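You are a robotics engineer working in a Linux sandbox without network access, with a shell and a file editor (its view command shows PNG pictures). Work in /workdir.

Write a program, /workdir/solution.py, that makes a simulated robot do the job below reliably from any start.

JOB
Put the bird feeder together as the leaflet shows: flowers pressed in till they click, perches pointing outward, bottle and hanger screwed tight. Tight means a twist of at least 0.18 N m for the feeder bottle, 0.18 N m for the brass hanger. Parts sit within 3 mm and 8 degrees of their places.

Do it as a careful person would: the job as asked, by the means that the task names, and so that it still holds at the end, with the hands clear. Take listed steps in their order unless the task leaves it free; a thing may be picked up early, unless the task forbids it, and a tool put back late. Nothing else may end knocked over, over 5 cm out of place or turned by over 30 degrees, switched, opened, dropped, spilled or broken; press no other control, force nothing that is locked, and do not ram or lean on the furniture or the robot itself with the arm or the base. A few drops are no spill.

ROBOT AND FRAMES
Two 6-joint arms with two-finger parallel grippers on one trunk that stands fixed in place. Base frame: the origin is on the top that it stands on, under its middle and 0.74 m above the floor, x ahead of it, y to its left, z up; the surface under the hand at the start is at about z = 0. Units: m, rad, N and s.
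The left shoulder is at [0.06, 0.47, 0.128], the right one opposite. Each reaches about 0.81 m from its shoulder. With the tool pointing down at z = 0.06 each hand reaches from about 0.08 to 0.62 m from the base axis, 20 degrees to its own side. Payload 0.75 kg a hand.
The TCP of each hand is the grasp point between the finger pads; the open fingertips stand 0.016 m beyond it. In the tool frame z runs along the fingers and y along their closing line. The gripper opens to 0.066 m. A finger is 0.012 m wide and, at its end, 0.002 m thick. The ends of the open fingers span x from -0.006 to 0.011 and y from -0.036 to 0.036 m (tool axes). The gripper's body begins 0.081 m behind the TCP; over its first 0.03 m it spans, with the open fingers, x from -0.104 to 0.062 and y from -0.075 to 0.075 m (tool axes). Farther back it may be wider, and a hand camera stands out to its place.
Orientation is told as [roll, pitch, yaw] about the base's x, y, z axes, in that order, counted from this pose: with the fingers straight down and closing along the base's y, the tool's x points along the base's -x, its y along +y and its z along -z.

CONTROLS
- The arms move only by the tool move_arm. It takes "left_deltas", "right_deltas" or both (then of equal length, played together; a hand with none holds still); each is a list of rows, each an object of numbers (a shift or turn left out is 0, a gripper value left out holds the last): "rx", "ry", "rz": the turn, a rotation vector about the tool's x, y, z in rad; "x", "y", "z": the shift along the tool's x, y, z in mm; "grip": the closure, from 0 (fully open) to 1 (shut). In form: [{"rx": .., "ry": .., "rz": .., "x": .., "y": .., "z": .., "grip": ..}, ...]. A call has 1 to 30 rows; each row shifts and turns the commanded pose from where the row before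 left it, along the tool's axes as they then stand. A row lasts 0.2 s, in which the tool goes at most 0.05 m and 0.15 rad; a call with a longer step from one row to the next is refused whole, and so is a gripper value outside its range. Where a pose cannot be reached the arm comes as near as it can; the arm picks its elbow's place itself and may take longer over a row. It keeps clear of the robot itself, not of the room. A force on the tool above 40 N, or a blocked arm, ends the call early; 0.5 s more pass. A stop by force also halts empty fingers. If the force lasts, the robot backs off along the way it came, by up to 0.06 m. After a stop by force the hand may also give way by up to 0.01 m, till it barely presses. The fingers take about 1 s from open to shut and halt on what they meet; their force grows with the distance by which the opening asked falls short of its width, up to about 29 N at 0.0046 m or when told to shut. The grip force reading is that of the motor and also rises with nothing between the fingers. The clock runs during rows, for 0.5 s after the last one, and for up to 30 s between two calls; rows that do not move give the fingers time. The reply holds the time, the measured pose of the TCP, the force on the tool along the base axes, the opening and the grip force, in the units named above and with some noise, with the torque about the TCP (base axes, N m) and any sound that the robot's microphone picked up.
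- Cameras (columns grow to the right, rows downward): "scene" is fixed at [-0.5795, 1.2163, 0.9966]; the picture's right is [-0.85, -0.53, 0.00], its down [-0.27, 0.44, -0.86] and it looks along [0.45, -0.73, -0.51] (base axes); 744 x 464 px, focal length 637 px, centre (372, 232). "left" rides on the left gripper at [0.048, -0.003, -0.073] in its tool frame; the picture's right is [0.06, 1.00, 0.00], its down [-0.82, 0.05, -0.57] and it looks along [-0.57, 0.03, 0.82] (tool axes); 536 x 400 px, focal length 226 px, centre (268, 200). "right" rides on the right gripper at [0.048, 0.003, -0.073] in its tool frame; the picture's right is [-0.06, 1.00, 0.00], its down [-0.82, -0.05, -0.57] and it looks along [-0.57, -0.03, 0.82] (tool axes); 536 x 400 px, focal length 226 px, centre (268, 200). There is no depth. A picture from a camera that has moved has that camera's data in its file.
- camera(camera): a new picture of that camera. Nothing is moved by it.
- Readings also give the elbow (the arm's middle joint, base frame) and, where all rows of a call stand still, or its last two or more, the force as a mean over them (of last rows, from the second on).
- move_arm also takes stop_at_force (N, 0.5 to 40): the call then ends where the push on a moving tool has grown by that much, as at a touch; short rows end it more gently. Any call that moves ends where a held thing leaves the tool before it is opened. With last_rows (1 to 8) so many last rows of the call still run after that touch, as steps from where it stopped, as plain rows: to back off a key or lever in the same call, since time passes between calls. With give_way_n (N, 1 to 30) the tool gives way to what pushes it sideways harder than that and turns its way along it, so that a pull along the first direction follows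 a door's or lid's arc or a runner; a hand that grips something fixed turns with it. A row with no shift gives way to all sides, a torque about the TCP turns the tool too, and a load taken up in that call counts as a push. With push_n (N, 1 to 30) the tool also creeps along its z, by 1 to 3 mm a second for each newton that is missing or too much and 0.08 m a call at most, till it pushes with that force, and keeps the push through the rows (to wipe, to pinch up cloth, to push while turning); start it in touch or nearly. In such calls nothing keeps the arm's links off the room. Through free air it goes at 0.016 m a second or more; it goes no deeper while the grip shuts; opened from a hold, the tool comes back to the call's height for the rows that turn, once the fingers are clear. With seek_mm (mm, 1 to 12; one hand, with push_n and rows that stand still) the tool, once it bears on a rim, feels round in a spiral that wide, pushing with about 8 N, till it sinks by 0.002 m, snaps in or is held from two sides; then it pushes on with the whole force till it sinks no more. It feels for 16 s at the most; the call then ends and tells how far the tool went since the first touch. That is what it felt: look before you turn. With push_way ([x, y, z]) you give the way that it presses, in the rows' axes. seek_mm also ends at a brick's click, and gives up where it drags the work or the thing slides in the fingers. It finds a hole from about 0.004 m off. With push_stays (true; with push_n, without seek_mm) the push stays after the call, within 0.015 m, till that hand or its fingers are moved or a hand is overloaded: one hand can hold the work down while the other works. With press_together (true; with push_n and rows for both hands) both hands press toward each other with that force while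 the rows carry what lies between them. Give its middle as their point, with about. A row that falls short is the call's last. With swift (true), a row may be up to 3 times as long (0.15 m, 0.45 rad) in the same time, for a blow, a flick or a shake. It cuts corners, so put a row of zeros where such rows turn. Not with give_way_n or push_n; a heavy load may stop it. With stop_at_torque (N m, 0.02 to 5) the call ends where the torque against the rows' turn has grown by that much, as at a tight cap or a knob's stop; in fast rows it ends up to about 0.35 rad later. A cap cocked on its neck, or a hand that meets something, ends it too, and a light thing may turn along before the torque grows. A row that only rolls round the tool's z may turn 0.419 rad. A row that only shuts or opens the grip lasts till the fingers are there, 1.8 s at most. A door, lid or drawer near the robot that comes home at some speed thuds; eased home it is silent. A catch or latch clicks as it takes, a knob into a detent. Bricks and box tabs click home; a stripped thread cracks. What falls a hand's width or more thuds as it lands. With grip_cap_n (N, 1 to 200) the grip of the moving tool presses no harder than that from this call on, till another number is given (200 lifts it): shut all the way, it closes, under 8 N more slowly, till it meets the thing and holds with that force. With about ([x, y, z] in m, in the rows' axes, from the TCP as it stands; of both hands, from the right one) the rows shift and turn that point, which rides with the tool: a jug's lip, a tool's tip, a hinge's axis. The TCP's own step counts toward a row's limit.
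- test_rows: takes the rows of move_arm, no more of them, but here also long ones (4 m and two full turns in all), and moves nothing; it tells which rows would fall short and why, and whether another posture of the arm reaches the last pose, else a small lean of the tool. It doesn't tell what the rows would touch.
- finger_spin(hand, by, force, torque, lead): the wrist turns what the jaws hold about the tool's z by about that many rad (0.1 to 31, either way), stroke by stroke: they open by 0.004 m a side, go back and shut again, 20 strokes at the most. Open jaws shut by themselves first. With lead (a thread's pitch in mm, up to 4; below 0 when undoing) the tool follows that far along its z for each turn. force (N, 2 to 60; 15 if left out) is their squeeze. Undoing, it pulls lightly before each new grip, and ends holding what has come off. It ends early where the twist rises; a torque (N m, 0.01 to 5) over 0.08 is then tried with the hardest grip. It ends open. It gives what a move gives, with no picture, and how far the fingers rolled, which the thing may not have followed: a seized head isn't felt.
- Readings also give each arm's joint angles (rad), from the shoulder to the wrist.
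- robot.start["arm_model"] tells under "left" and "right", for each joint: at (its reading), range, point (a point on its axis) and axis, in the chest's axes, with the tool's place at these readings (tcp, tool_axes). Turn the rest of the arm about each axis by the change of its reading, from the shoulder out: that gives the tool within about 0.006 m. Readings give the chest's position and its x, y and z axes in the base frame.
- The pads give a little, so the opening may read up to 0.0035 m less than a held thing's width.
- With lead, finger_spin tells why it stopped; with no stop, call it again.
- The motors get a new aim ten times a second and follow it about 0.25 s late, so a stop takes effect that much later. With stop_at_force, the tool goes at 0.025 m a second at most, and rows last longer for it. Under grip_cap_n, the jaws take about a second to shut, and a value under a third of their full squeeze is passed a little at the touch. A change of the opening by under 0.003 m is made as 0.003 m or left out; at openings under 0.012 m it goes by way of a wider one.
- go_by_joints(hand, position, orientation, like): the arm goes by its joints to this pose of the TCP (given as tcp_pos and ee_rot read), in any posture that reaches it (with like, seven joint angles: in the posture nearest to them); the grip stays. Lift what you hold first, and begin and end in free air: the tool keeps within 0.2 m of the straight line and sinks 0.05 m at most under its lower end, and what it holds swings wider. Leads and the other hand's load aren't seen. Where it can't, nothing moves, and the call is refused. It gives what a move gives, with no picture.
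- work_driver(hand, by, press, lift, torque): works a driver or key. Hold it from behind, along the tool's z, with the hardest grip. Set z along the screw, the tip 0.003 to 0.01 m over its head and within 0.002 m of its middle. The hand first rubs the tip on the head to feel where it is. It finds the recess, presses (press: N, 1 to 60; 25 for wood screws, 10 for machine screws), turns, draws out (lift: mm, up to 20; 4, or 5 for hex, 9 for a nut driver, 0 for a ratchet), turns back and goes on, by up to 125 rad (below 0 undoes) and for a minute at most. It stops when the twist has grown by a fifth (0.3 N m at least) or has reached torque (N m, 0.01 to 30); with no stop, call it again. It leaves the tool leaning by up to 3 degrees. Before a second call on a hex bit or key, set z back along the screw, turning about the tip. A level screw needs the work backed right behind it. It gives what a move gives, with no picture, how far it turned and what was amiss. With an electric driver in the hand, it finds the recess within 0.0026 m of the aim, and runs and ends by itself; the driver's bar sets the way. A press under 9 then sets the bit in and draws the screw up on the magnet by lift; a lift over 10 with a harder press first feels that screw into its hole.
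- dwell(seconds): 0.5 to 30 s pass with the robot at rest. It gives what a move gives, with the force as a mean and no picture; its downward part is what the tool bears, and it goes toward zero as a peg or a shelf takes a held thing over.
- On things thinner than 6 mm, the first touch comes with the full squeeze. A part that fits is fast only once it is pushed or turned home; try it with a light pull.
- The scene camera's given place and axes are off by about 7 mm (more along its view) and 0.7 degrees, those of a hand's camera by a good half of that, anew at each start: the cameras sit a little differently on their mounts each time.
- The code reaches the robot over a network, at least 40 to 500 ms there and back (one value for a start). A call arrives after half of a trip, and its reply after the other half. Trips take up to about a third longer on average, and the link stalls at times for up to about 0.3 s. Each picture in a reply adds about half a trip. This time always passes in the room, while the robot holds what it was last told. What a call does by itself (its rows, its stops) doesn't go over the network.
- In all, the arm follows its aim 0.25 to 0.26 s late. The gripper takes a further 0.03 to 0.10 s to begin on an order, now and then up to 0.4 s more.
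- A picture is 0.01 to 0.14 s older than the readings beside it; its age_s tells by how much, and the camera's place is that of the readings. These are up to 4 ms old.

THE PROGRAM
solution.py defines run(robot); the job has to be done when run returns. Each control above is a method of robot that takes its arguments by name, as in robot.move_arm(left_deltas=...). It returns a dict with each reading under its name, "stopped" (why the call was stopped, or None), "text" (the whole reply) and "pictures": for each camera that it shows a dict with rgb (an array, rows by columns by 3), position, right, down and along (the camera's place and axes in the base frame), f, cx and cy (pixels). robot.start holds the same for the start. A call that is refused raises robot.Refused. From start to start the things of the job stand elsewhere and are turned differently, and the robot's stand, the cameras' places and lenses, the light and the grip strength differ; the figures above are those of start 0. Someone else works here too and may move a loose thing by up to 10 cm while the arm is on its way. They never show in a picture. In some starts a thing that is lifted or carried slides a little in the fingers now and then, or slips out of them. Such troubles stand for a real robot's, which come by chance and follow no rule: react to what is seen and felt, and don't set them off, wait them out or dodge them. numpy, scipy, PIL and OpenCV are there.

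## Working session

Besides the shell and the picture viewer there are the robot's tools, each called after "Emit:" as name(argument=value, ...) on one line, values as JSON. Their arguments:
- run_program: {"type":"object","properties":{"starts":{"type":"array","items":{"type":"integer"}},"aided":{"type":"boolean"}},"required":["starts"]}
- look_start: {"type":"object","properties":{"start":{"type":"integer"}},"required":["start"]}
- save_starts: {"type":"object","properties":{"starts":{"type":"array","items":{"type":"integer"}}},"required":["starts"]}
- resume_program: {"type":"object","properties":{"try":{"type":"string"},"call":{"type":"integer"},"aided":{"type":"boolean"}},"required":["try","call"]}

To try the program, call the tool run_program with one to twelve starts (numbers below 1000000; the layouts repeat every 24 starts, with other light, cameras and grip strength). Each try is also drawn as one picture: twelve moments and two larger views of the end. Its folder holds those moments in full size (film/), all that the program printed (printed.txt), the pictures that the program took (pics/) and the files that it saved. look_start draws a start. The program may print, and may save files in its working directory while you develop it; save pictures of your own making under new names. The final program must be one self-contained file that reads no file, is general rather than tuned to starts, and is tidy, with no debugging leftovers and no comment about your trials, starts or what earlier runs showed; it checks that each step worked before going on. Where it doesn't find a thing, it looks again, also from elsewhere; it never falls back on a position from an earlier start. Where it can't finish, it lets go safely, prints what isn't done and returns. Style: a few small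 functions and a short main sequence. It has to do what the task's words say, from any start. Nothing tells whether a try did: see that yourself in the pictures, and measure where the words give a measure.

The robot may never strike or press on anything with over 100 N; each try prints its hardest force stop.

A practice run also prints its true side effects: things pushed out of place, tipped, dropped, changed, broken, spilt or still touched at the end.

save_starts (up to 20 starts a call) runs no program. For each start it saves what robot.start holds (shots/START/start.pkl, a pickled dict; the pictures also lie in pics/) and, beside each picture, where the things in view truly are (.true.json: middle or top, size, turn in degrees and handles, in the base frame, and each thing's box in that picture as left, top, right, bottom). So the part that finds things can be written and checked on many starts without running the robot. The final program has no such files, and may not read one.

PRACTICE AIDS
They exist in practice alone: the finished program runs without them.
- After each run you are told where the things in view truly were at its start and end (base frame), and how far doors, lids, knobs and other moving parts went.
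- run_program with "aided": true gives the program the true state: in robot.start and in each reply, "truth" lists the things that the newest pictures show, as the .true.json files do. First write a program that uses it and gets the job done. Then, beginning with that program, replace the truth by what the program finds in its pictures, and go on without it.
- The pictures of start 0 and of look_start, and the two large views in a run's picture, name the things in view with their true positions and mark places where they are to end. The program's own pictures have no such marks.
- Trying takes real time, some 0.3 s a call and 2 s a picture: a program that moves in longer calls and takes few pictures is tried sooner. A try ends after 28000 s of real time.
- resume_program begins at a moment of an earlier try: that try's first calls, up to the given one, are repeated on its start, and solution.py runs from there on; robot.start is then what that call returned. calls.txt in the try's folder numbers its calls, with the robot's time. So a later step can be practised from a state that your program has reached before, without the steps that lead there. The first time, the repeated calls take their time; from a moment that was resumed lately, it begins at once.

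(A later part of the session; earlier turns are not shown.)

```bash
cd /workdir && cat src/e_world.py src/f_look.py
```

```text
# ---------------------------------------------------------------- what is on the table

ON_TABLE = (4 * MM, 4 * MM, 1.5 * MM, 2 * DEG, 2 * DEG, 8 * DEG)
STANDING = (6 * MM, 6 * MM, 1 * MM, 0.5 * DEG, 0.5 * DEG, 8 * DEG)
ANYWHERE = (10 * MM, 10 * MM, 10 * MM, 5 * DEG, 5 * DEG, 8 * DEG)
SITE_RADIUS = 0.125                     # the room that the finished feeder needs
ROBOT = ([lathe((55, 0), (55, 45)), lathe((30, 0), (30, 600))]
         + copies(pose([(0.06, 0.47, 0), (0.06, -0.47, 0)]), lathe((108, 0), (108, 22)),
                  lathe((70, 0), (70, 170)), box((-210, 0), (-75, 75), (0, 75))))
WRIST = [box((-22, 22), (-77, 77), (-108, -60)), box((-38, 63), (-22, 22), (-110, -72)),
         apply(pose((-0.097, 0, -0.089), 25 * DEG * Y), box((0, 60), (-27, 27), (-33, 0))),
         lathe((42, -240), (42, -100), n=8)]


@functools.lru_cache(None)
def hand_points(opening_mm):
    """Points on the hand's surface in the tool's axes; the first 16 are the blades' corners."""
    (blade, root), (blade2, root2) = (finger(side, opening_mm * MM) for side in (1, -1))
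    tips = skin([blade, blade2], 4 * MM)
    return np.vstack([blade, blade2, tips[tips[:, 2] > 0],
                      skin([blade, blade2, root, root2], 13 * MM), skin(WRIST, 22 * MM)])


class Relief:
    """The height of everything on the table, on a millimetre grid, widened by a margin."""
    CORNER = np.array([-0.25, -0.85])

    def __init__(self, pieces, margin_mm):
        heights = np.zeros((1700, 1200), np.float32)
        for piece in sorted(pieces, key=lambda piece: piece[:, 2].max()):
            cells = np.round((piece[:, :2] - self.CORNER) / MM).astype(np.int32)
            cv2.fillConvexPoly(heights, cv2.convexHull(cells), float(piece[:, 2].max()))
        size = (2 * margin_mm + 1,) * 2
        self.heights = cv2.dilate(heights, cv2.getStructuringElement(cv2.MORPH_ELLIPSE, size))

    def cells(self, points):
        cells = ((points[..., :2] - self.CORNER) / MM + 0.5).astype(int)
        return cells[..., 1].clip(0, 1699), cells[..., 0].clip(0, 1199)

    def under(self, points):
        return self.heights[self.cells(points)]

    def room(self, points):
        """Level distances of points from the nearest thing."""
        free = (self.heights == 0).astype(np.uint8)
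        return cv2.distanceTransform(free, cv2.DIST_L2, 5)[self.cells(points)] * MM

    def clearance(self, points):
        return (points[..., 2] - self.under(points)).min(-1)

    def arm_clearance(self, arm, q, points):
        """How far the forearm and some points that ride with the tool stay above things.

        The farther a point is from the fingertips, the more headroom it is given.
        """
        elbow, wrist, tool = (arm.base @ T for T in chain(q))
        forearm = np.linspace(elbow[..., :3, 3], wrist[..., :3, 3], 9, axis=-2)[..., 3:, :]
        forearm = np.concatenate([forearm + 0.03 * (side - Z) for side in (X, -X, Y, -Y)], -2)
        riding = apply(tool, points) - np.outer(0.06 * np.maximum(0.01 - points[:, 2], 0), Z)
        return np.minimum(self.clearance(riding), self.clearance(forearm))


class Part:
    def __init__(self, kind, T, support=0):
        self.kind, self.T, self.support = kind, T, support

    @property
    def place(self):
        return apply(self.T, self.kind.centre)

    @property
    def body(self):
        return self.kind.pieces, self.T


def merit(fit, kind):
    """How strongly colour and edges speak for a fit; 0 if they do not."""
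    picture = fit.picture
    inside = picture.silhouette(kind.pieces, fit.T) > picture.hidden
    colour = picture.colour(kind.colour)[inside]
    if fit.quality < 0.42 or not inside.any() or colour.mean() < 1 - 0.7 * fit.quality:
        return 0
    return max((colour - 0.4).sum() * fit.quality, 0)


def slide_onto(picture, kind, T, votes):
    """Shift a pose level with the table to where its silhouette collects the most votes."""
    mask = picture.silhouette(kind.pieces, T)
    x, y, w, h = cv2.boundingRect(mask)
    if min(w, h) < 3:
        return 0, T
    slack = int(0.5 * max(w, h))
    window = cv2.getRectSubPix(votes, (w + 2 * slack, h + 2 * slack),
                               (x + (w - 1) / 2, y + (h - 1) / 2))
    scores = cv2.matchTemplate(window, mask[y:y + h, x:x + w].astype(np.float32), cv2.TM_CCORR)
    _, score, _, best = cv2.minMaxLoc(scores)
    centre = apply(T, kind.centre)
    pixel = picture.project(centre)[0] + best - slack
    return score, pose(picture.on_level(pixel, centre[2]) - centre) @ T


def recognise(picture, kind, place, floors=(0,), spread=ON_TABLE):
    """The best fit of a part that lies near a place, in any of its ways to lie."""
    votes = (2 * picture.colour(kind.colour) - 1) * (picture.hidden == 0)
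    guesses = []
    for floor in floors:
        for rest in kind.rests:
            poses = raised(kind.grounded(kind.headings(rest, 48 if kind is DISH else 24), place), floor)
            slid = [slide_onto(picture, kind, T, votes) for T in poses]
            guesses += sorted(slid, key=lambda guess: -guess[0])[:2]
    fits = []
    for score, T in sorted(guesses, key=lambda guess: -guess[0])[:5]:
        if score > 0:
            size = kind.radius * picture.f / picture.project(kind.centre, T)[1]
            fit = Fit(picture, kind, T, spread, max(size / 4, 5))
            fit.merit = merit(fit, kind)
            fits += [fit] if fit.merit else []
    return max(fits, key=lambda fit: fit.merit, default=None)


def blobs(picture, kind):
    """Places on the table where a patch of a part's colour and rough size shows."""
    mask = ((picture.colour(kind.colour) > 0.5) > picture.hidden).astype(np.uint8)
    mask = cv2.morphologyEx(mask, cv2.MORPH_CLOSE, np.ones((3, 3)))
    n, labels, stats, middles = cv2.connectedComponentsWithStats(mask)
    for label in range(1, n):
        place = picture.on_level(middles[label], 0.015)
        scale = picture.project(place)[1] / picture.f / kind.radius
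        if (0.2 < stats[label, cv2.CC_STAT_AREA] * scale ** 2 < 9
                and 0 < place[0] < 0.75 and abs(place[1]) < 0.68):
            brightness = np.median(picture.colour("brightness")[labels == label])
            if kind.brightness[0] < brightness < kind.brightness[1]:
                yield place


def find_holders(pictures):
    """The wooden boards, from a map of the table pieced together from pictures."""
    x, y = np.meshgrid(np.arange(0, 0.65, 0.003), np.arange(-0.65, 0.65, 0.003))
    points = np.dstack([x, y, np.full(x.shape, 0.017)])
    votes = np.zeros(x.shape)
    for picture in pictures:
        pixels = picture.project(points)[0]
        votes += (sample(picture.colour("wood"), pixels) - 0.4) * (sample(picture.hidden, pixels) == 0)
    wood = cv2.morphologyEx((votes > 0).astype(np.uint8), cv2.MORPH_CLOSE, np.ones((5, 5)))
    n, labels = cv2.connectedComponents(cv2.morphologyEx(wood, cv2.MORPH_OPEN, np.ones((11, 11))))
    for label in range(1, n):
        frame = cv2.minAreaRect(points[labels == label][:, :2].astype(np.float32))
        if 0.07 < min(frame[1]) and max(frame[1]) < 0.25:
            yield np.array([(x, y, z) for x, y in cv2.boxPoints(frame) for z in (0, 0.018)])


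def find_leaflet(pictures):
    """The leaflet, which leans back from its lower edge, as a row of boxes."""
    x, y, yaw = np.mgrid[0.35:0.8:0.01, -0.4:0.4:0.02, -0.5:0.51:0.07].reshape(3, -1)
    poses = pose(np.c_[x, y, 0 * x], np.outer(yaw, Z))
    across = np.linspace(-0.2, 0.2, 7)
    sheet = [(0.45 * up, side, 0.89 * up) for up in (0.008, 0.025, 0.06) for side in across]
    beside = [(-gap, side, 0) for gap in (0.008, 0.025) for side in across]
    beside += [(0.45 * up, side, 0.89 * up) for up in (0.008, 0.025, 0.06) for side in (-0.225, 0.225)]
    signs = np.r_[np.ones(len(sheet)), -np.ones(len(beside))]
    votes = np.zeros(len(poses))
    for picture in pictures:
        paper = (picture.colour("white") - picture.colour("table") + 1) * (picture.hidden == 0)
        paper = paper + picture.hidden - 1
        votes += sample(paper, picture.project(np.array(sheet + beside), poses)[0]) @ signs
    steps = [box((x - 15, 215), (-225, 225), (0, min(2 * x + 30, 280))) for x in range(0, 140, 15)]
    return copies([poses[votes.argmax()]], *steps)


class World:
    """The two arms and all that is known of the table."""

    def __init__(self, robot):
        self.robot = robot
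        self.arms = [Arm(robot, "left"), Arm(robot, "right")]
        self.arms[0].other, self.arms[1].other = self.arms[::-1]
        self.holders, self.leaflet = [], []
        self.dish = None
        self.site = None    # where the feeder is to be built
        self.loose = []     # parts on the table or in a hand
        self.fitted = []    # (kind, pose on the dish) of the parts that are in their places

    def feeder(self):
        """The parts that are on the dish."""
        return [Part(kind, self.dish.T @ T) for kind, T in self.fitted]

    def relief(self, margin_mm, *leave_out):
        parts = list(self.loose)
        if self.dish and self.dish not in leave_out:
            parts += [self.dish] + self.feeder()
        pieces = ROBOT + self.holders + self.leaflet
        for part in parts:
            if part not in leave_out:
                pieces += copies([part.T], *part.kind.pieces)
        return Relief(pieces, margin_mm)

    def lacks(self, kind):
        """How many parts of a kind the feeder still lacks."""
        return kind.count - [fitted for fitted, _ in self.fitted].count(kind)

    def see_dish(self, picture):
        """Fit the dish and what is on it where it is thought to be, or else wherever it shows."""
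        def refined(T):
            level = pose(T[:3, 3] * (1, 1, 0), np.arctan2(T[1, 0], T[0, 0]) * Z)
            reach = 24 if picture.eye[2, 3] < 0.16 else 12
            return Fit(picture, DISH, level, STANDING, reach, riders=self.fitted)

        picture = picture.without([part.body for part in self.loose])
        fits = [refined(self.dish.T)] if self.dish else []
        if not fits or fits[0].quality < 0.5:
            rough = [recognise(picture, DISH, place, spread=ANYWHERE) for place in blobs(picture, DISH)]
            fits += [refined(fit.T @ quarter) if self.dish else fit
                     for fit in rough if fit for quarter in turned(Z, around(4))]
        fits = [fit for fit in fits if fit.quality >= 0.45 and fit.support > 60]
        return max(fits, key=lambda fit: fit.support, default=None)

    def track(self, picture, part):
        """Check a loose part against a picture: True if seen, False if gone, None if unclear."""
        kind = part.kind
        pixels, depth = picture.project(kind.skin, part.T)
        if depth.min() < 0.02 or picture.shows(pixels).mean() < 0.45:
            return None
        fit = Fit(picture, kind, part.T, ON_TABLE, max(0.007 * picture.f / depth.mean(), 5))
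        if merit(fit, kind):
            if fit.support > 0.7 * part.support:
                part.T, part.support = fit.T, fit.support
            return True
        inside = picture.silhouette(kind.pieces, part.T) > picture.hidden
        return False if picture.colour(kind.colour)[inside].mean() < 0.45 else None

    def search(self, picture, kind):
        """Fits of the parts of a kind that show in a picture and are not known yet."""
        known = self.loose + self.feeder() + [self.dish]
        picture = picture.without([part.body for part in known] + [(ROBOT + self.leaflet, UPRIGHT)])
        relief = Relief(self.holders + copies([self.dish.T], DISH.pieces[0]), 5)
        for place in blobs(picture, kind):
            floors = {0, float(relief.under(place))}
            for _ in range(kind.count):
                fit = recognise(picture, kind, place, floors)
                if not fit or fit.support < 15:
                    break
                yield fit
                picture = picture.without([(kind.pieces, fit.T)])

    def update(self, pictures):
        """Bring the loose parts up to date with some pictures; gives the newly found ones."""
        held = [arm.held.part for arm in self.arms if arm.held]
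        for picture in pictures:
            self.loose = [part for part in self.loose
                          if part in held or self.track(picture, part) is not False]
        known = list(self.loose)
        for kind in filter(self.lacks, LOOSE):
            fits = [fit for picture in pictures for fit in self.search(picture, kind)]
            parts = [part for part in self.loose if part.kind is kind]
            for fit in sorted(fits, key=lambda fit: -fit.merit):
                new = Part(kind, fit.T, fit.support)
                if all(norm(part.place - new.place) > kind.radius for part in parts):
                    parts.append(new)
            parts.sort(key=lambda part: (part not in held, -part.support))
            self.loose = [part for part in self.loose if part.kind is not kind]
            self.loose += parts[:self.lacks(kind)]
        return [part for part in self.loose if part not in known]


# ---------------------------------------------------------------- moving about and looking

SWEEP_SHIFTS = (0, 0.04, -0.04, 0.02)


def riding_points(arm):
    """Points on the hand and on what it holds, in the tool's axes."""
    points = hand_points(round(arm.opening / MM))
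    if arm.held:
        points = np.vstack([points, apply(arm.held.T, arm.held.part.kind.skin)])
    return points


def route(arm, relief, goal):
    """Joint path to a pose: up, across as low as is clear, and down."""
    start, points, routes = arm.tool, riding_points(arm), []
    for level in min(start[2, 3], goal[2, 3]) + np.arange(0, 0.4, 0.02):
        legs = []
        for T in (start, goal):
            rise = max(level - T[2, 3], 0)
            lifts = np.linspace(0, rise, int(rise / 0.025 + 1.99))
            legs.append(arm.inverse(pose(np.outer(lifts, Z)) @ T)[0].clip(LOWEST - 0.1, HIGHEST + 0.08))
        n = int(np.abs(legs[1][-1] - legs[0][-1]).max() / 0.03) + 2
        across = np.linspace(legs[0][-1], legs[1][-1], n)
        clearance = relief.arm_clearance(arm, across, points).min()
        pace = 3 if arm.held else 4
        routes.append((min(clearance, 0.02), -level,
                       np.vstack([legs[0][1:], across[pace:-1:pace], legs[1][::-1]])))
        if clearance > 0.02:
            break
    return max(routes, key=lambda route: route[:2])[2]


def travel(world, arm, goal):
    """Take a hand to a pose in free air; an idle other hand in its way goes home first."""
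    other = arm.other
    if not (other.held or other.bracing) and other.miss(other.home) > 0.05:
        go(world, other, other.home)
    go(world, arm, goal)


def go(world, arm, goal):
    relief = world.relief(10, arm.held and arm.held.part)
    for _ in range(3):
        if not arm.aim_known:
            arm.jump(arm.inverse(raised(arm.tool, 0.01))[0])
        arm.trim *= 0.5
        if arm.follow(route(arm, relief, goal)):
            return
        arm.glide(raised(arm.tool, 0.03))
    raise Setback(f"the {arm.name} arm is blocked on its way")


def viewpoints(world, arm, point, distance, headroom):
    """Free tool poses from which a point shows ahead of the fingers, with their joint angles."""
    leans = pose(turn=[(0, 0, 0)] + [(lean * np.cos(a), lean * np.sin(a), 0)
                                     for lean in (15 * DEG, 30 * DEG, 45 * DEG) for a in around(8)])
    turns = (leans[:, None] @ turned(Z, around(16)) @ DOWN).reshape(-1, 4, 4)
    sight = np.array([-np.sin(16 * DEG), 0, np.cos(16 * DEG)])
    poses = pose(point) @ turns @ pose(-arm.mount[:3, 3] - distance * sight)
    q, room = arm.inverse(poses)
    slant = np.arccos(np.clip(-turns[:, 2, :3] @ sight, -1, 1))
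    free = (room > 0.1) & (slant < 45 * DEG) & (np.abs(q[:, 3]) < 1.3)
    free[free] = world.relief(20).arm_clearance(arm, q[free], hand_points(66)) > headroom
    return poses[free], q[free], slant[free]


def look_at(world, point, distance, nth=0, arms=None):
    """A picture of a point, from the best place or from the nth of some other good ones."""
    choices = []
    for farther in (0, 0.05, 0.12):
        for arm in arms or [arm for arm in world.arms if not arm.held]:
            for T, q, slant in zip(*viewpoints(world, arm, point, distance + farther, 0.03)):
                choices.append((3 * slant + 0.15 * np.abs(q - arm.q).sum() + 20 * farther, arm, T))
    if not choices:
        raise Setback("there is no place to look from")
    choices.sort(key=lambda choice: choice[0])
    _, arm, T = choices[11 * nth % len(choices)]
    arm.grip(WIDEST)
    travel(world, arm, T)
    return arm.picture()


def sweep(world, shift=0.0):
    """Pictures of the whole table from above."""
    pictures = []
    for arm in world.arms:
        arm.grip(WIDEST)
        side = np.sign(arm.base[1, 3]) * (0.25 + shift)
        for x, pitch in ((0.06, 0), (0.19, 0), (0.32, 0), (0.4, 8), (0.42, 24)):
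            travel(world, arm, pose((x + shift, side, 0.31), -pitch * DEG * Y) @ DOWN)
            pictures.append(arm.picture())
    return pictures


def calibrate(world, pictures):
    """Find joint offsets and camera mounts that make pictures agree on the dish; gives those."""
    def assume(x):
        for arm, values in zip(world.arms, x[:24].reshape(2, 12)):
            arm.offset, arm.mount = values[:6], arm.given_mount @ pose(values[6:9], values[9:])
        world.dish.T = pose(x[24:27], x[27] * Z)

    def errors(x, sightings):
        assume(x)
        rows = []
        for arm, reading, seen, weights in sightings:
            miss = inv(arm.forward(reading + arm.offset) @ arm.mount @ seen) @ world.dish.T
            row = weights @ np.r_[miss[:3, 3], rotvec(miss)]
            rows.append(row / (1 + row @ row / 25) ** 0.25)
        return np.concatenate(rows + [x / usual])

    usual = np.r_[([0.012, 0.008, 0.008, 0.05, 0.015, 0.07] + [0.003] * 3 + [0.005] * 3) * 2,
                  10, 10, 0.0005, 100]
    blur = np.diag([0.15 * MM] * 3 + [0.0015] * 3) ** 2
    x = np.r_[np.zeros(24), world.dish.T[:3, 3], np.arctan2(*world.dish.T[1::-1, 0])]
    for reach in (24, 12, 8):
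        sightings = []
        for picture in pictures:
            fit = Fit(picture, DISH, world.dish.T, ANYWHERE, reach, world.dish.T)
            if fit.quality > 0.45 and fit.support > 80:
                doubt = 0.3 * inv(fit.information + np.eye(6)) + blur
                sightings.append((picture.arm, picture.reading, picture.view @ fit.T,
                                  np.linalg.cholesky(inv(doubt)).T))
        x = least_squares(errors, x, args=(sightings,), x_scale=0.01, max_nfev=15).x
        assume(x)
        for picture in pictures:
            picture.place()
    fits = [Fit(picture, DISH, world.dish.T, ANYWHERE, 8, world.dish.T) for picture in pictures]
    return [fit.picture for fit in fits
            if fit.quality > 0.45 and norm((fit.T - world.dish.T)[:3, 3]) < 4 * MM]


def dish_views(world, arm, n):
    """Pictures of the dish from postures that differ as much as they can."""
    poses, q, _ = map(np.concatenate, zip(*[
        viewpoints(world, arm, world.dish.place, distance, 0.08) for distance in (0.2, 0.25, 0.3)]))
    chosen = [np.argmin(norm(q - np.median(q, axis=0), axis=1))]
    while len(chosen) < n:
        chosen.append(norm((q[:, None] - q[chosen]) * (2, 1, 1, 1, 1.5, 0.5), axis=2).min(1).argmax())
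    for i in sorted(chosen, key=lambda i: q[i, 5]):
        travel(world, arm, poses[i])
        yield arm.picture()


def survey(world):
    """Find the dish, calibrate both arms on it, and find all else."""
    for arm in world.arms:
        arm.jump(arm.inverse(arm.home)[0])
    for shift in SWEEP_SHIFTS:
        world.dish, pictures = None, sweep(world, shift)
        fits = list(filter(None, [world.see_dish(picture) for picture in pictures]))
        if not fits:
            continue
        world.dish = Part(DISH, max(fits, key=lambda fit: fit.support).T)
        world.leaflet = find_leaflet(pictures)
        calibrate(world, pictures)
        views = [view for arm in world.arms for view in dish_views(world, arm, 7)]
        if len(set(views) - set(calibrate(world, pictures + views))) <= 2:
            world.leaflet = find_leaflet(pictures + views)
            world.holders = list(find_holders(pictures + views))
            world.update(pictures + views)
            return
    raise Trouble("the dish was not found standing still")


def find_dish(world):
    """Look for the dish where it was last seen, then from farther off, then everywhere."""
    def pictures():
        for nth, distance in enumerate((0.22, 0.3, 0.3)):
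            yield look_at(world, world.dish.place, distance, nth)
        yield from sweep(world)

    for picture in pictures():
        if fit := world.see_dish(picture):
            world.dish.T = fit.T
            return picture
    raise Setback("the dish is not to be seen")


def inspect(world, part):
    """Find a loose part anew from close by; None if it is no longer near its place."""
    kind, place = part.kind, part.place
    for nth, farther in enumerate((0, 0.12, 0)):
        picture = look_at(world, place, 0.13 + 1.5 * kind.radius + farther, nth)
        world.loose = [other for other in world.loose if other is not part]
        found = [new for new in world.update([picture]) if new.kind is kind]
        if found:
            part = min(found, key=lambda new: norm(new.place - place))
            if not farther and norm(part.place - place) < 0.04:
                return part
            place = part.place
    return part if part in world.loose else None


def find(world, kind):
    """The loose part of a kind that is easiest to pick up, just seen from close by."""
    for shift in SWEEP_SHIFTS:
        for _ in range(kind.count + 1):
            parts = [part for part in world.loose if part.kind is kind]
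            if parts:
                part = min(parts, key=lambda part: min(effort(world, part, part.T[None]).min(), 9))
                if part := inspect(world, part):
                    return part
        find_dish(world)
        world.update(sweep(world, shift))
    raise Trouble(f"no {kind.name} is to be found")
```

```bash
cd /workdir && cat src/g_plan.py src/h_handle.py src/i_fit.py src/j_job.py; cat dev/wrap.py mk.sh
```

```text
# ---------------------------------------------------------------- planning

BACKED_OFF = pose(-0.04 * Z)            # the hand comes and leaves along its fingers
SIGHT = np.array([-0.47, 0, 0.88])      # from the camera to the fingertips, in the tool's axes
REGRASP = 3.0                           # the cost of putting a part down on its way


def effort(world, part, poses):
    """How awkward it is to hold a part at some poses, by [pose, spin, arm, grasp]."""
    choices = part.kind.grasps
    tools = (poses[:, None] @ part.kind.spins)[:, :, None] @ np.array([g.T for g in choices])
    i, s, k = np.nonzero((tilt(tools) > 118 * DEG) & (np.abs(tools[..., 2, 1]) < 0.45))
    costs, tools = np.full(tools.shape[:2] + (2, len(choices)), np.inf), tools[i, s, k]
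    openings = np.array([round(grasp.opening / MM) for grasp in choices])[k]
    basic = (np.array([grasp.cost for grasp in choices])[k] + (np.pi - tilt(tools)) ** 2
             + np.arccos(np.clip(-tools[:, 2, :3] @ SIGHT, -1, 1)) ** 2 + 6 * tools[:, 2, 1] ** 2)
    tight, loose = world.relief(2, part), world.relief(7, part)
    for (j, arm), opening in itertools.product(enumerate(world.arms), set(openings)):
        for n in np.array_split(np.flatnonzero(openings == opening), len(tools) // 400 + 1):
            q, room = arm.inverse(np.array([tools[n], tools[n] @ BACKED_OFF, raised(tools[n], 0.03)]))
            within = room.min(0) > 0.04
            n, q, room = n[within], q[:2, within], room.min(0)[within]
            if len(n):
                hits, cramped = (relief.arm_clearance(arm, q, hand_points(opening)).min(0) < -1.5 * MM
                                 for relief in (tight, loose))
                cost = basic[n] + ramp(room, 0.35, 0) + 1.5 * cramped + 0.2 * q[0, :, 3] ** 2
                costs[i[n], s[n], j, k[n]] = np.where(hits, np.inf, cost)
    return costs


def table_grid(step):
    x, y = np.mgrid[0.1:0.5:step, -0.5:0.51:step].reshape(2, -1)
    return np.c_[x, y, 0 * x]


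def reaches(world, places):
    """Level distances of places from the two shoulders."""
    return np.array([norm((places - arm.base[:3, 3])[..., :2], axis=-1) for arm in world.arms])


def put_downs(world, part, stands):
    """Poses on free spots all over the table."""
    kind, spots = part.kind, table_grid(0.015)
    room = world.relief(0, part).room(spots)
    room = np.minimum(room, norm(spots - world.site, axis=1) - SITE_RADIUS) - kind.footing
    spots = spots[(room > min(0.025, np.sort(room)[-150])) & (reaches(world, spots).min(0) < 0.52)]
    chosen = [spots[norm(spots - part.place, axis=1).argmin()]]
    while len(chosen) < 24:
        chosen.append(spots[norm(spots[:, None] - chosen, axis=2).min(1).argmax()])
    turns = np.concatenate([kind.headings(stand, 12) for stand in stands])
    return np.concatenate([kind.grounded(turns, spot) for spot in chosen])


def plan(world, part, goals, fitting):
    """The next move that brings a part toward one of some goal poses.

    Gives the arm, the grasp, the pose to bring it to and the number of that goal, or None
    where the part first has to be put down and gripped anew.
    """
    def carrying(poses):
        return 1.5 * norm(poses[:, :3, 3] - part.place, axis=1)[:, None, None, None]

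    kind = part.kind
    takes = effort(world, part, part.T[None])[0]
    take = takes.min(0)
    unfit = [0 if grasp.fits or not fitting else np.inf for grasp in kind.grasps]
    poses, costs = goals, 2 * effort(world, part, goals) + unfit + carrying(goals)
    if take.min() < np.inf and (take + costs).min() > take.min() + costs.min() + REGRASP:
        stops = put_downs(world, part, kind.stands)
        there = effort(world, part, stops) + carrying(stops)
        onward = costs.min((0, 1))
        for _ in range(2):
            through = there + REGRASP + (there + onward).min((1, 2, 3), keepdims=True)
            onward = np.minimum(onward, through.min((0, 1)))
        poses, costs = np.concatenate([goals, stops]), np.concatenate([costs, through])
    if (take + costs).min() == np.inf:
        raise Blocked(f"there is no way to move the {kind.name}")
    i, s, j, k = np.unravel_index((take + costs).argmin(), costs.shape)
    part.T = part.T @ kind.spins[takes[:, j, k].argmin()]
    return world.arms[j], kind.grasps[k], poses[i] @ kind.spins[s], i if i < len(goals) else None


def choose_site(world):
    """A place where both arms can work on the feeder, and the parts that lie in the way."""
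    sites = table_grid(0.01)
    sites = sites[sites[:, 0] > 0.195]
    far = reaches(world, sites)
    room = Relief(ROBOT + world.holders + world.leaflet, 0).room(sites)
    cost = (100 * np.maximum(far.min(0) - 0.49, 0) + 30 * np.maximum(far.max(0) - 0.515, 0)
            + 300 * np.maximum(0.105 - room, 0) + 10 * np.maximum(0.23 - sites[:, 0], 0))
    overlaps = np.array([norm((sites[:, None] - apply(part.T, part.kind.skin))[..., :2], axis=-1)
                         .min(1) < SITE_RADIUS for part in world.loose]).reshape(-1, len(sites))
    best = np.argmin(cost + overlaps.sum(0))
    return sites[best], [part for part, overlap in zip(world.loose, overlaps[:, best]) if overlap]


# ---------------------------------------------------------------- picking and placing

IN_FINGERS = (3 * MM, 1.5 * MM, 3 * MM, 2 * DEG, 10 * DEG, 3 * DEG)


class Held:
    """A part in a hand, with its pose in the tool's axes and the opening at which it is held."""

    def __init__(self, part, T, width):
        self.part, self.T, self.width = part, T, width


def pick(world, arm, part, grasp):
    """Grip a part on the table, after a last look at it."""
    arm.grip(grasp.opening)
    travel(world, arm, part.T @ grasp.T @ BACKED_OFF)
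    planned, picture = part.place, arm.picture()
    fit = Fit(picture, part.kind, part.T, ON_TABLE, 18)
    if not merit(fit, part.kind) or norm(apply(fit.T, part.kind.centre) - planned) > 0.012:
        raise Setback(f"the {part.kind.name} is not where it was")
    part.T = fit.T
    goal = part.T @ grasp.T
    arm.glide(goal @ pose(-0.016 * Z), 0.008)
    arm.settle(goal @ pose(-0.016 * Z), 1.5 * MM, 2 * MM, 3)
    arm.glide(goal, 0.005)
    arm.settle(goal, 2 * MM, 1.2 * MM, 2)
    in_hand = inv(arm.tool) @ part.T
    in_hand[1, 3] -= (in_hand @ grasp.T)[1, 3]
    arm.grip(0, part.kind.squeeze)
    say('pick', part.kind.name, arm.name, 'miss', (inv(goal) @ arm.tool)[:3, 3] * 1000, 'q', round(fit.quality, 2), 'open', arm.opening, arm.reply[arm.name + '_grasp_force'])
    if not -0.006 < arm.opening - grasp.width < 0.003:
        release(arm, grasp.opening)
        raise Setback(f"the {part.kind.name} was not gripped as meant")
    arm.held = Held(part, in_hand, arm.opening)
    arm.glide(raised(arm.tool, 0.015), 0.005)


def release(arm, opening=None):
    """Open the fingers and draw them back."""
    arm.held = None
    arm.grip(opening or min(arm.opening + 2 * GAP, WIDEST))
    arm.glide(arm.tool @ BACKED_OFF)


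def see_held(arm):
    """A picture, from which the held part's pose in the fingers is renewed."""
    held, picture = arm.held, arm.picture()
    kind = held.part.kind
    fit = Fit(picture, kind, picture.tool @ held.T, IN_FINGERS, 18, picture.tool @ pose(PAD))
    if arm.opening < held.width - 5 * MM:
        raise Setback(f"the {kind.name} slipped out of the fingers")
    change = inv(pose(PAD)) @ inv(picture.tool) @ fit.T @ inv(held.T) @ pose(PAD)
    say('held', kind.name, change[:3, 3] * 1000, rotvec(change) / DEG, 'q', round(fit.quality, 2), round(fit.support), 'open', arm.opening)
    if fit.quality > 0.3:
        held.T = inv(picture.tool) @ fit.T
    held.part.T = picture.tool @ held.T
    return picture


def put_down(world, arm, T):
    """Stand the held part on the table at a pose."""
    part = arm.held.part
    travel(world, arm, raised(T, 0.02) @ inv(arm.held.T))
    see_held(arm)
    arm.glide(raised(T, 0.008) @ inv(arm.held.T), 0.006)
    arm.glide(raised(T, -0.002) @ inv(arm.held.T), 0.003)
    say('put', (inv(T) @ arm.tool @ arm.held.T)[:3, 3] * 1000, arm.reply[arm.name + '_ft_force'])
    part.T = T
    release(arm)


def watch_dish(world, picture):
    """Renew the dish's pose from a picture that must show it."""
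    fit = world.see_dish(picture)
    if not fit:
        raise Setback("the dish is not where it was")
    say('dish', (inv(world.dish.T) @ fit.T)[:3, 3] * 1000, rotvec(inv(world.dish.T) @ fit.T) / DEG, round(fit.quality, 2), round(fit.support))
    world.dish.T = fit.T


def line_up(world, arm, seat, height, aside=0.0):
    """Hold the part at a height over its seat, after a look from a little higher and aside."""
    def goal():
        return world.dish.T @ raised(seat, height) @ inv(arm.held.T)

    for _ in range(3):
        toward_camera = goal()[:3, 0] * (1, 1, 0)
        travel(world, arm, pose(0.006 * Z - aside * toward_camera / norm(toward_camera)) @ goal())
        watch_dish(world, see_held(arm))
        if arm.miss(goal()) < 0.015 + aside:
            arm.glide(goal(), 0.004 + aside / 8)
            arm.settle(goal(), 0.7 * MM)
            say('lined', (inv(goal() @ arm.held.T) @ arm.tool @ arm.held.T)[:3, 3] * 1000)
            return
    raise Setback(f"the {arm.held.part.kind.name} could not be lined up")


# ---------------------------------------------------------------- putting parts on the dish

def seek(arm, force):
    """Feel for the hole under the held part and push it in."""
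    arm.push(force, seek_mm=4)


def lower(world, arm, seat, height, step=0.002):
    arm.glide(world.dish.T @ raised(seat, height) @ inv(arm.held.T), step)
    say('lower', height, (inv(world.dish.T @ seat) @ arm.tool @ arm.held.T)[:3, 3] * 1000, arm.reply[arm.name + '_ft_force'])


def height_over(world, arm, seat):
    """How far the held part is above its seat, as a picture shows it."""
    if fit := world.see_dish(see_held(arm)):
        world.dish.T = fit.T
    m = inv(world.dish.T @ seat) @ arm.held.part.T
    say('over', m[:3, 3] * 1000, rotvec(m) / DEG)
    return m[2, 3]


def press_in(world, arm, seat):
    line_up(world, arm, seat, 0.013)
    lower(world, arm, seat, 0.004)
    seek(arm, 25)
    height_over(world, arm, seat)
    release(arm)


def plug_in(world, arm, seat):
    line_up(world, arm, seat, 0.017)
    lower(world, arm, seat, 0.006)
    seek(arm, 12)
    height_over(world, arm, seat)
    release(arm)


def slip_over(world, arm, seat, height):
    line_up(world, arm, seat, height)
    lower(world, arm, seat, -0.001)
    height_over(world, arm, seat)
    release(arm)


def brace(world, arm):
    """Hold the dish down with the spread fingertips of a hand."""
    for _ in range(3):
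        spots = world.dish.T @ turned(Z, around(4)) @ pose((0.053, 0, 0.025))
        own_side = 4 * spots[:, 1, 0] * np.sign(arm.base[1, 3])
        costs = effort(world, Part(BRACE, None), spots)[:, 0, world.arms.index(arm)] - own_side[:, None]
        costs[own_side < 1] = np.inf
        if costs.min() == np.inf:
            raise Setback("the dish cannot be held down where it stands")
        i, k = np.unravel_index(costs.argmin(), costs.shape)
        spot = inv(world.dish.T) @ spots[i] @ BRACE.grasps[k].T
        arm.grip(BRACE.grasps[k].opening)
        travel(world, arm, raised(world.dish.T @ spot, 0.035))
        watch_dish(world, arm.picture())
        if arm.miss(raised(world.dish.T @ spot, 0.035)) < 0.012:
            arm.bracing = True
            arm.glide(world.dish.T @ spot, 0.006)
            arm.push(13, 0.45 * spots[i, :3, 0] - Z, push_stays=True)
            say('brace', i, k, costs[i, k], (inv(spots[i]) @ arm.tool @ inv(BRACE.grasps[k].T))[:3, 3] * 1000, arm.reply[arm.name + '_ft_force'])
            return
    raise Setback("the dish does not stay in its place")


def unbrace(world, arm):
    """Send the working hand home, then lift the hand that holds the dish down."""
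    go(world, arm.other, arm.other.home)
    arm.jump(arm.inverse(raised(arm.tool, 0.03))[0])
    arm.bracing = False


def park(world, arm):
    """Take a held part to the arm's own side, low over the table."""
    T = arm.tool
    T[:2, 3] = 0.28, 0.3 * np.sign(arm.base[1, 3])
    clearance = world.relief(10, arm.held.part).clearance(apply(T, riding_points(arm)))
    if abs(arm.tool[1, 3] - T[1, 3]) > 0.08:
        travel(world, arm, raised(T, 0.025 - clearance))


# ---------------------------------------------------------------- the job

def move(world, part, goals):
    """Move a part on the table toward one of some poses."""
    arm, grasp, T, _ = plan(world, part, goals, False)
    pick(world, arm, part, grasp)
    put_down(world, arm, T)


def put_aside(world, part):
    if part := inspect(world, part):
        move(world, part, put_downs(world, part, [part.T]))


def position_dish(world):
    """Bring the dish to where both arms can work on it, clearing that place first."""
    for _ in range(10):
        try:
            world.site, in_the_way = choose_site(world)
            say('site', world.site * 1000, [p.kind.name for p in in_the_way])
            if in_the_way:
                put_aside(world, in_the_way[0])
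                continue
            world.update([find_dish(world)])
            if norm((world.dish.place - world.site)[:2]) < 0.012:
                return
            move(world, world.dish, pose(world.site) @ turned(Z, around(12)))
        except Setback as setback:
            say('SETBACK', setback)
    raise Trouble("the dish could not be brought within reach")


SEATS = {
    FLOWER: raised(PORTS, 26.2 * MM),
    PERCH: raised(SOCKETS, 11.6 * MM),
    SEAL: pose([25 * MM * Z]),
    BOTTLE: pose([33 * MM * Z]),
    MOAT: pose([159 * MM * Z]),
    HANGER: pose(180 * MM * Z, np.outer(around(12), Z)),
}


def fetch(world, kind):
    """Take a part of a kind in a grip that serves to fit it; gives the arm and the seat."""
    taken = [T[:3, 3] for fitted, T in world.fitted if fitted is kind]
    seats = np.array([T for T in SEATS[kind] if all(norm(T[:3, 3] - place) > 0.01 for place in taken)])
    for _ in range(5):
        part = find(world, kind)
        arm, grasp, T, final = plan(world, part, world.dish.T @ seats, True)
        say('plan', kind.name, part.place * 1000, round(tilt(part.T) / DEG), arm.name, 'tilts', round(180 - tilt(part.T @ grasp.T) / DEG), round(180 - tilt(T @ grasp.T) / DEG), final, T[:3, 3] * 1000)
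        pick(world, arm, part, grasp)
        if final is not None:
            return arm, inv(world.dish.T) @ T
        put_down(world, arm, T)
    raise Setback(f"the {kind.name} could not be got into the right grip")




# ================= development wrapper =================
import pickle as _pk, time as _time, traceback as _tb
np.set_printoptions(precision=2, suppress=True, linewidth=250)
_OUT = open('out.txt', 'w'); _LOG = []
def say(*a): print('#%d' % (len(_LOG) + _BASE[0]), *a, file=_OUT, flush=True)
class _Rec:
    def __init__(s, r): s._r = r; s.start = r.start; s.Refused = r.Refused; s.t = r.start['t']
    def __getattr__(s, n):
        f = getattr(s._r, n)
        def g(**k):
            try: d = f(**k)
            except s.Refused as e:
                _LOG.append((n, k, 'refused: %s' % e)); say('REFUSED', n, e); raise
            _LOG.append((n, k, d)); s.t = d.get('t', s.t)
            for l in d.get('text', '').split('\n'):
                if n != 'camera' and not l.startswith(('t:', 'left_', 'right_', 'chest', 'left joints', 'right joints', 'stops so far', 'stopped')): say('   TEXT', n, l)
            if d.get('stopped'): say('STOP', n, d['stopped'])
            return d
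        return g
def _dump(robot):
    def pack(d):
        if not isinstance(d, dict) or not d.get('pictures'): return d
        return {**d, 'pictures': {k: {**p, 'rgb': cv2.imencode('.png', np.ascontiguousarray(p['rgb']))[1]} for k, p in d['pictures'].items()}}
    _pk.dump((pack(robot.start), [(n, k, pack(d)) for n, k, d in _LOG]), open('rec.pkl', 'wb')); _pk.dump((_BASE[0], _FITS), open('fits.pkl', 'wb'))
class _Pick(_pk.Pickler):
    def persistent_id(s, o):
        if isinstance(o, _Rec): return ('robot',)
        if isinstance(o, Kind): return ('g', o.name.upper())
        if isinstance(o, type) and globals().get(o.__name__) is o: return ('g', o.__name__)
def checkpoint(name, *state):
    _Pick(open('ck_%s.pkl' % name, 'wb')).dump((len(_LOG) + _BASE[0], state)); say('CHECKPOINT', name, len(_LOG) + _BASE[0])
_BASE = [0]
def restore(robot, path):
    u = _pk.Unpickler(open('/workdir/runs/' + path, 'rb')); u.persistent_load = lambda p: robot if p[0] == 'robot' else globals()[p[1]]
    _BASE[0], state = u.load(); return state
_FITS = []
_pi, _fi = Picture.__init__, Fit.__init__
def _pinit(s, *a): _pi(s, *a); s.number = len(_LOG) + _BASE[0]
def _finit(s, picture, kind, *a, **k):
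    _fi(s, picture, kind, *a, **k)
    if s.quality > .3: _FITS.append((picture.number, kind.name, np.float32(picture.view @ s.T), s.quality, s.support))
Picture.__init__, Fit.__init__ = _pinit, _finit
_run = globals().get('run')
def run(robot):
    r = _Rec(robot); t0 = _time.process_time()
    try: globals().get('probe', _run)(r)
    except Exception: say(_tb.format_exc()); print(_tb.format_exc()[-600:])
    finally:
        _dump(robot); print('calls', len(_LOG), 'pics', sum(c[0] == 'camera' for c in _LOG), 't', r.t, 'cpu', round(_time.process_time() - t0))
def side_view(w, arm, point, dist=0.10, lean=58):
    from scipy.spatial import cKDTree
    o = w.arms[arm is w.arms[0]]; e, wr, t = (o.base @ T for T in chain(o.q))
    tree = cKDTree(np.vstack([apply(t, hand_points(66)), np.linspace(e[:3,3], wr[:3,3], 20)])); d = point - arm.base[:3, 3]; c = []; rel = w.relief(10)
    for off in np.arange(-1.2, 1.21, .15):
        for dd in (dist, dist + .03, dist + .06):
            T = pose(point, (np.arctan2(d[1], d[0]) + off) * Z) @ turned(Y, -lean * DEG) @ DOWN @ pose(-dd * Z); far = T @ pose(-.1 * Z)
            gap = min(tree.query(apply(U, hand_points(66)))[0].min() for U in (T, far))
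            if min(arm.inverse(T)[1], arm.inverse(far)[1]) > .05 and gap > .03 and rel.arm_clearance(arm, arm.inverse(T)[0], hand_points(66)) > .01: c.append((dd - min(gap, .06) * .5, T, far))
    _, T, far = min(c, key=lambda x: x[0]); arm.grip(WIDEST); go(w, arm, far); arm.glide(T); return arm.picture()
#!/bin/bash
# mk.sh [probe...]: solution.py = sources + development wrapper
cd /workdir; cat src/*.py dev/wrap.py "$@" > solution.py; python -m py_compile solution.py
```

View /workdir/runs/017_start6/film.png

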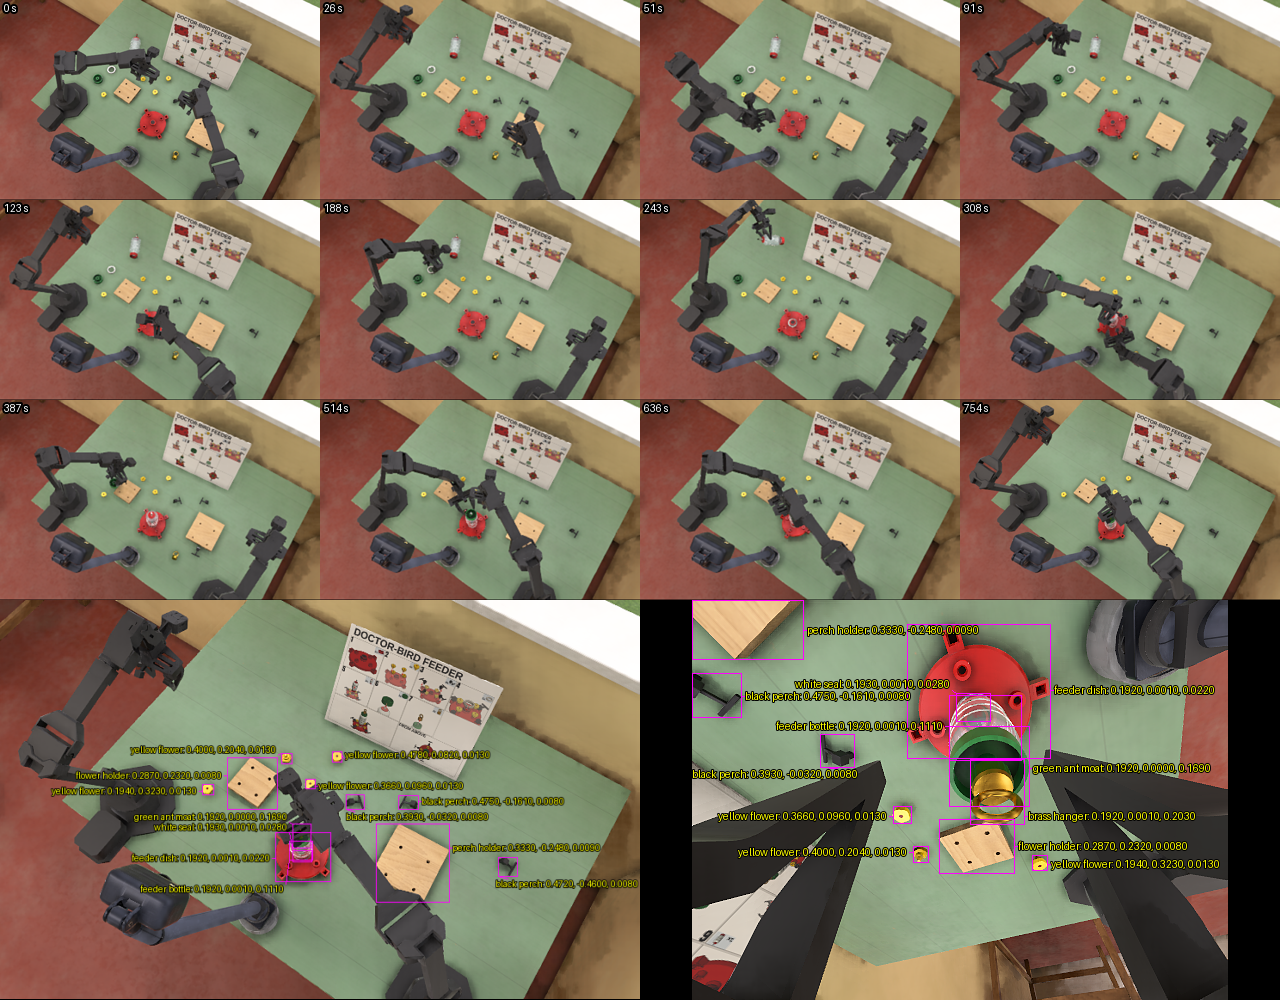

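```bash
cd /workdir && cat dev/show.py dev/t7.py dev/t1.py | head -80; python dev/show.py 017_start6 223 236 239 255 268 n=3; cat runs/016_start6/out.txt | cut -c1-220 | tail -60
```

```text
# show.py run calls... [r=radius] [c=x,y] [s=scale] [n=cols] [f=0]
from lib import *; from sol import *
a=[int(x) for x in sys.argv[2:] if '=' not in x]; o=dict(x.split('=') for x in sys.argv[2:] if '=' in x)
r=int(o.get('r',0)); c=eval(o.get('c','(268,185)')); s=float(o.get('s',1 if not r else 250/r)); ims=[]
run=os.path.basename(glob.glob(f'/workdir/runs/{sys.argv[1]}*')[0])
st,L=pickle.load(open(f'/workdir/runs/{run}/rec.pkl','rb')); fp=f'/workdir/runs/{run}/fits.pkl'; base,F=pickle.load(open(fp,'rb')) if os.path.exists(fp) else (0,[])
cams=[i+1+base for i,x in enumerate(L) if x[0]=='camera']; a=[max(k for k in cams if k<=n) for n in a]
for n in a:
    _,k,d=L[n-1-base]; D=unpack(d)['pictures'][k['camera']]; im=D['rgb']
    p=Picture.__new__(Picture); p.f=D['f']; p.middle=np.array([D['cx'],D['cy']])-.5; p.view=p.eye=np.eye(4); p.size=im.shape[:2]
    im=crop(im,c,r,s,.75) if r else cv2.resize(im,None,fx=s,fy=s); off=np.array(c)-r if r else 0; done=[]
    for _,name,T,q,su in sorted([f for f in F if f[0]==n and o.get('f')!='0'],key=lambda f:-f[3]*f[4]):
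        kind=getattr(S,name.upper()); ce=apply(T,kind.centre)
        if any(k2 is kind and norm(ce-c2)<kind.radius for k2,c2 in done): continue
        done.append((kind,ce))
        for col,P,N in p.expected_edges(kind,T.astype(float)):
            for u in (p.project(P,T)[0]-off)*s:
                if abs(u).max()<1e4: cv2.circle(im,(int(round(u[0])),int(round(u[1]))),1 if s>1.5 else 0,(0,255,255),-1)
    ims.append(im)
grid(ims,min(int(o.get('n',3)),len(ims)),'/workdir/v.png',a)
from t1 import *
from scipy.spatial import cKDTree
def state(run,ckn,n):
    _,(w,*_)=ck(f'{run}/ck_{ckn}.pkl'); st,L=load(run); base=pickle.load(open(f'/workdir/runs/{run}/fits.pkl','rb'))[0]
    for i in range(n-base,0,-1):
        if L[i-1][0]!='camera' and not isinstance(L[i-1][2],str):
            for a in w.arms: a.read(L[i-1][2])
            break
    p=None
    if L[n-1-base][0]=='camera': a=w.arms[L[n-1-base][1]['camera']=='right']; p=Picture(a,L[n-1-base][2]['pictures'][a.name])
    return w,p
def wire(im,p,pieces,T,s,col=(0,255,255)):
    for piece in pieces:
        px,d=p.project(piece,T)
        if d.min()>.01: cv2.polylines(im,[cv2.convexHull(((px+.5)*s).astype(np.int32))],True,col,1)
if __name__=='__main__':
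    ims=[]
    for run,c,n in (('016_start2','moat',191),('016_start2','bottle',173),('016_start6','bottle',149),('016_start6','bottle',145)):
        w,p=state(run,c,n); o=p.arm.other; s=1.6
        im=cv2.resize((255*(p.rgb/255.)**.55).astype(np.uint8),None,fx=s,fy=s,interpolation=cv2.INTER_CUBIC)
        wire(im,p,WRIST+finger(1,o.opening)+finger(-1,o.opening),o.tool,s); ims.append(im)
    grid(ims,2,'/workdir/v.png')
    for run,ns in (('016_start2',(106,107,142,149,153)),('016_start6',(105,106,138))):
        for n in ns:
            w,p=state(run,'bottle',n); l,r=w.arms; T=r.tool; c=w.dish.T[:3,3]
            pts=apply(T,np.array([(-.002,0,.0164),(.065,0,-.061),(.078,0,-.08),(.063,0,-.072)]))
            print(run,n,'lean',180-tilt(T)/DEG,'r',norm((pts-c)[:,:2],axis=1)*1000,'z',pts[:,2]*1000,'gap',cKDTree(apply(T,hand_points(66))).query(apply(l.tool,hand_points(round(l.opening*1000))))[0].min()*1000)
from lib import *; from sol import *
import pickle
def ck(path, robot=None):
    u = pickle.Unpickler(open('/workdir/runs/'+path,'rb')); u.persistent_load=lambda p: robot if p[0]=='robot' else getattr(S,p[1]); return u.load()
if __name__=='__main__':
    st,L=load('014_start0'); ims=[]
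    for name,n in (('held0',152),('held2',207),('held3',232),('held4',261),('held4',268),('held5',286),('held5',291),('held6',311),('held6',316),('held7',337)):
        _,(w,arm,seat)=ck(f'014_start0/ck_{name}.pkl')
        w.fitted=w.fitted[1:]
        for i in range(n-1,0,-1):
            if L[i-1][0]!='camera': arm.read(L[i-1][2]); break
        p=Picture(arm,L[n-1][2]['pictures'][arm.name]); held=arm.held; kind=held.part.kind
        fit=Fit(p,kind,p.tool@held.T,IN_FINGERS,18,p.tool@pose(PAD)); held.part.T=fit.T
        f=Fit(p.without([q.body for q in w.loose]),DISH,w.dish.T,STANDING,24,riders=w.fitted)
        if f is None: print(n,None); continue
        m=inv(f.T@seat)@fit.T; d=inv(w.dish.T)@f.T
        print(n,round(f.quality,2),round(f.support),'dish',f.T[:3,3]*1000,rotvec(f.T)/DEG,'over',m[:3,3]*1000,rotvec(m)/DEG)
        ims.append(draw(p,[(DISH,f.T)]+[(k,f.T@T) for k,T in w.fitted],1,hidden=False))
    grid(ims[-6:],3,'/workdir/v.png')
#135 open [215.62   2.19 140.28] q5 -2.789 F [3.8, -11.8, 2.7] M [0.4, -0.01, 0.01] open 0.066 0.0 brace [0.1, -3.3, 23.3]
#138    TEXT move_arm stopped in row 7 (left hand): the torque grew by the amount asked; the commanded pose is now the measured one
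#138 STOP move_arm stopped in row 7 (left hand): the torque grew by the amount asked; the commanded pose is now the measured one
#138 fwd [216.46   1.42 138.41] q5 -0.383 F [3.5, -9.6, 4.9] M [0.41, 0.05, -0.65] open 0.0575 14.6 brace [1.1, -3.3, 23.6]
#139    truth dish [211.   2.  22.] 60.0 0
#139    truth bottle [211.   2. 111.] 130.0 0
#139 CHECKPOINT snug_bottle 139
#143 regripped [216.2   -0.5  140.89] q5 -0.051 F [-0.9, 0.9, -2.5] M [-0.06, -0.35, 0.01] open 0.0567 24.2 brace [1.4, -2.8, 23.6]
#144 step [216.7   -0.31 140.92] q5 -0.038 F [1.3, -6.8, 0.3] M [0.25, -0.4, 0.6] open 0.0567 24.3 brace [1.0, -2.5, 24.2]
#145    truth dish [211.   2.  22.] 61.0 0
#145    truth bottle [211.   2. 111.] 131.0 0
#149    truth dish [210.   2.  22.] 61.0 0
#149    truth bottle [210.   2. 111.] 131.0 0
#150 bottle base 32.5
#150 CHECKPOINT bottle_done 150
#151    TEXT move_arm stops so far: 1, the hardest at 40 N
#151    TEXT move_arm stopped in row 12 (right hand): the force on the tool passed its limit at 40 N (the readings are from after the stop) (hand on the other arm); the commanded pose is now the measured one
#151 STOP move_arm stopped in row 12 (right hand): the force on the tool passed its limit at 40 N (the readings are from after the stop) (hand on the other arm); the commanded pose is now the measured one
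#152    TEXT move_arm stops so far: 1, the hardest at 40 N
#153 REFUSED go_by_joints it found no way there; nothing moved
#153 Traceback (most recent call last):
  File "solution.py", line 1469, in run
    try: globals().get('probe', _run)(r)
         ~~~~~~~~~~~~~~~~~~~~~~~~~~~~^^^
  File "solution.py", line 1531, in probe
    arm, seat = fetch(w, MOAT); part = arm.held.part
                ~~~~~^^^^^^^^^
  File "solution.py", line 1412, in fetch
    part = find(world, kind)
  File "solution.py", line 1094, in find
    if part := inspect(world, part):
               ~~~~~~~^^^^^^^^^^^^^
  File "solution.py", line 1076, in inspect
    picture = look_at(world, place, 0.13 + 1.5 * kind.radius + farther, nth)
  File "solution.py", line 972, in look_at
    travel(world, arm, T)
    ~~~~~~^^^^^^^^^^^^^^^
  File "solution.py", line 930, in travel
    go(world, other, other.home)
    ~~^^^^^^^^^^^^^^^^^^^^^^^^^^
  File "solution.py", line 938, in go
    arm.jump(arm.inverse(raised(arm.tool, 0.01))[0])
    ~~~~~~~~^^^^^^^^^^^^^^^^^^^^^^^^^^^^^^^^^^^^^^^^
  File "solution.py", line 293, in jump
    self.read(self.robot.go_by_joints(
              ~~~~~~~~~~~~~~~~~~~~~~~^
        hand=self.name, position=T[:3, 3].tolist(), orientation=angles.tolist(),
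        ^^^^^^^^^^^^^^^^^^^^^^^^^^^^^^^^^^^^^^^^^^^^^^^^^^^^^^^^^^^^^^^^^^^^^^^^
        like=np.insert(aim * self.signs, 2, 0).tolist()))
        ^^^^^^^^^^^^^^^^^^^^^^^^^^^^^^^^^^^^^^^^^^^^^^^^
  File "solution.py", line 1434, in g
    try: d = f(**k)
             ~^^^^^
           ~~~~~~~~~~~~^^
Refused: it found no way there; nothing moved
```

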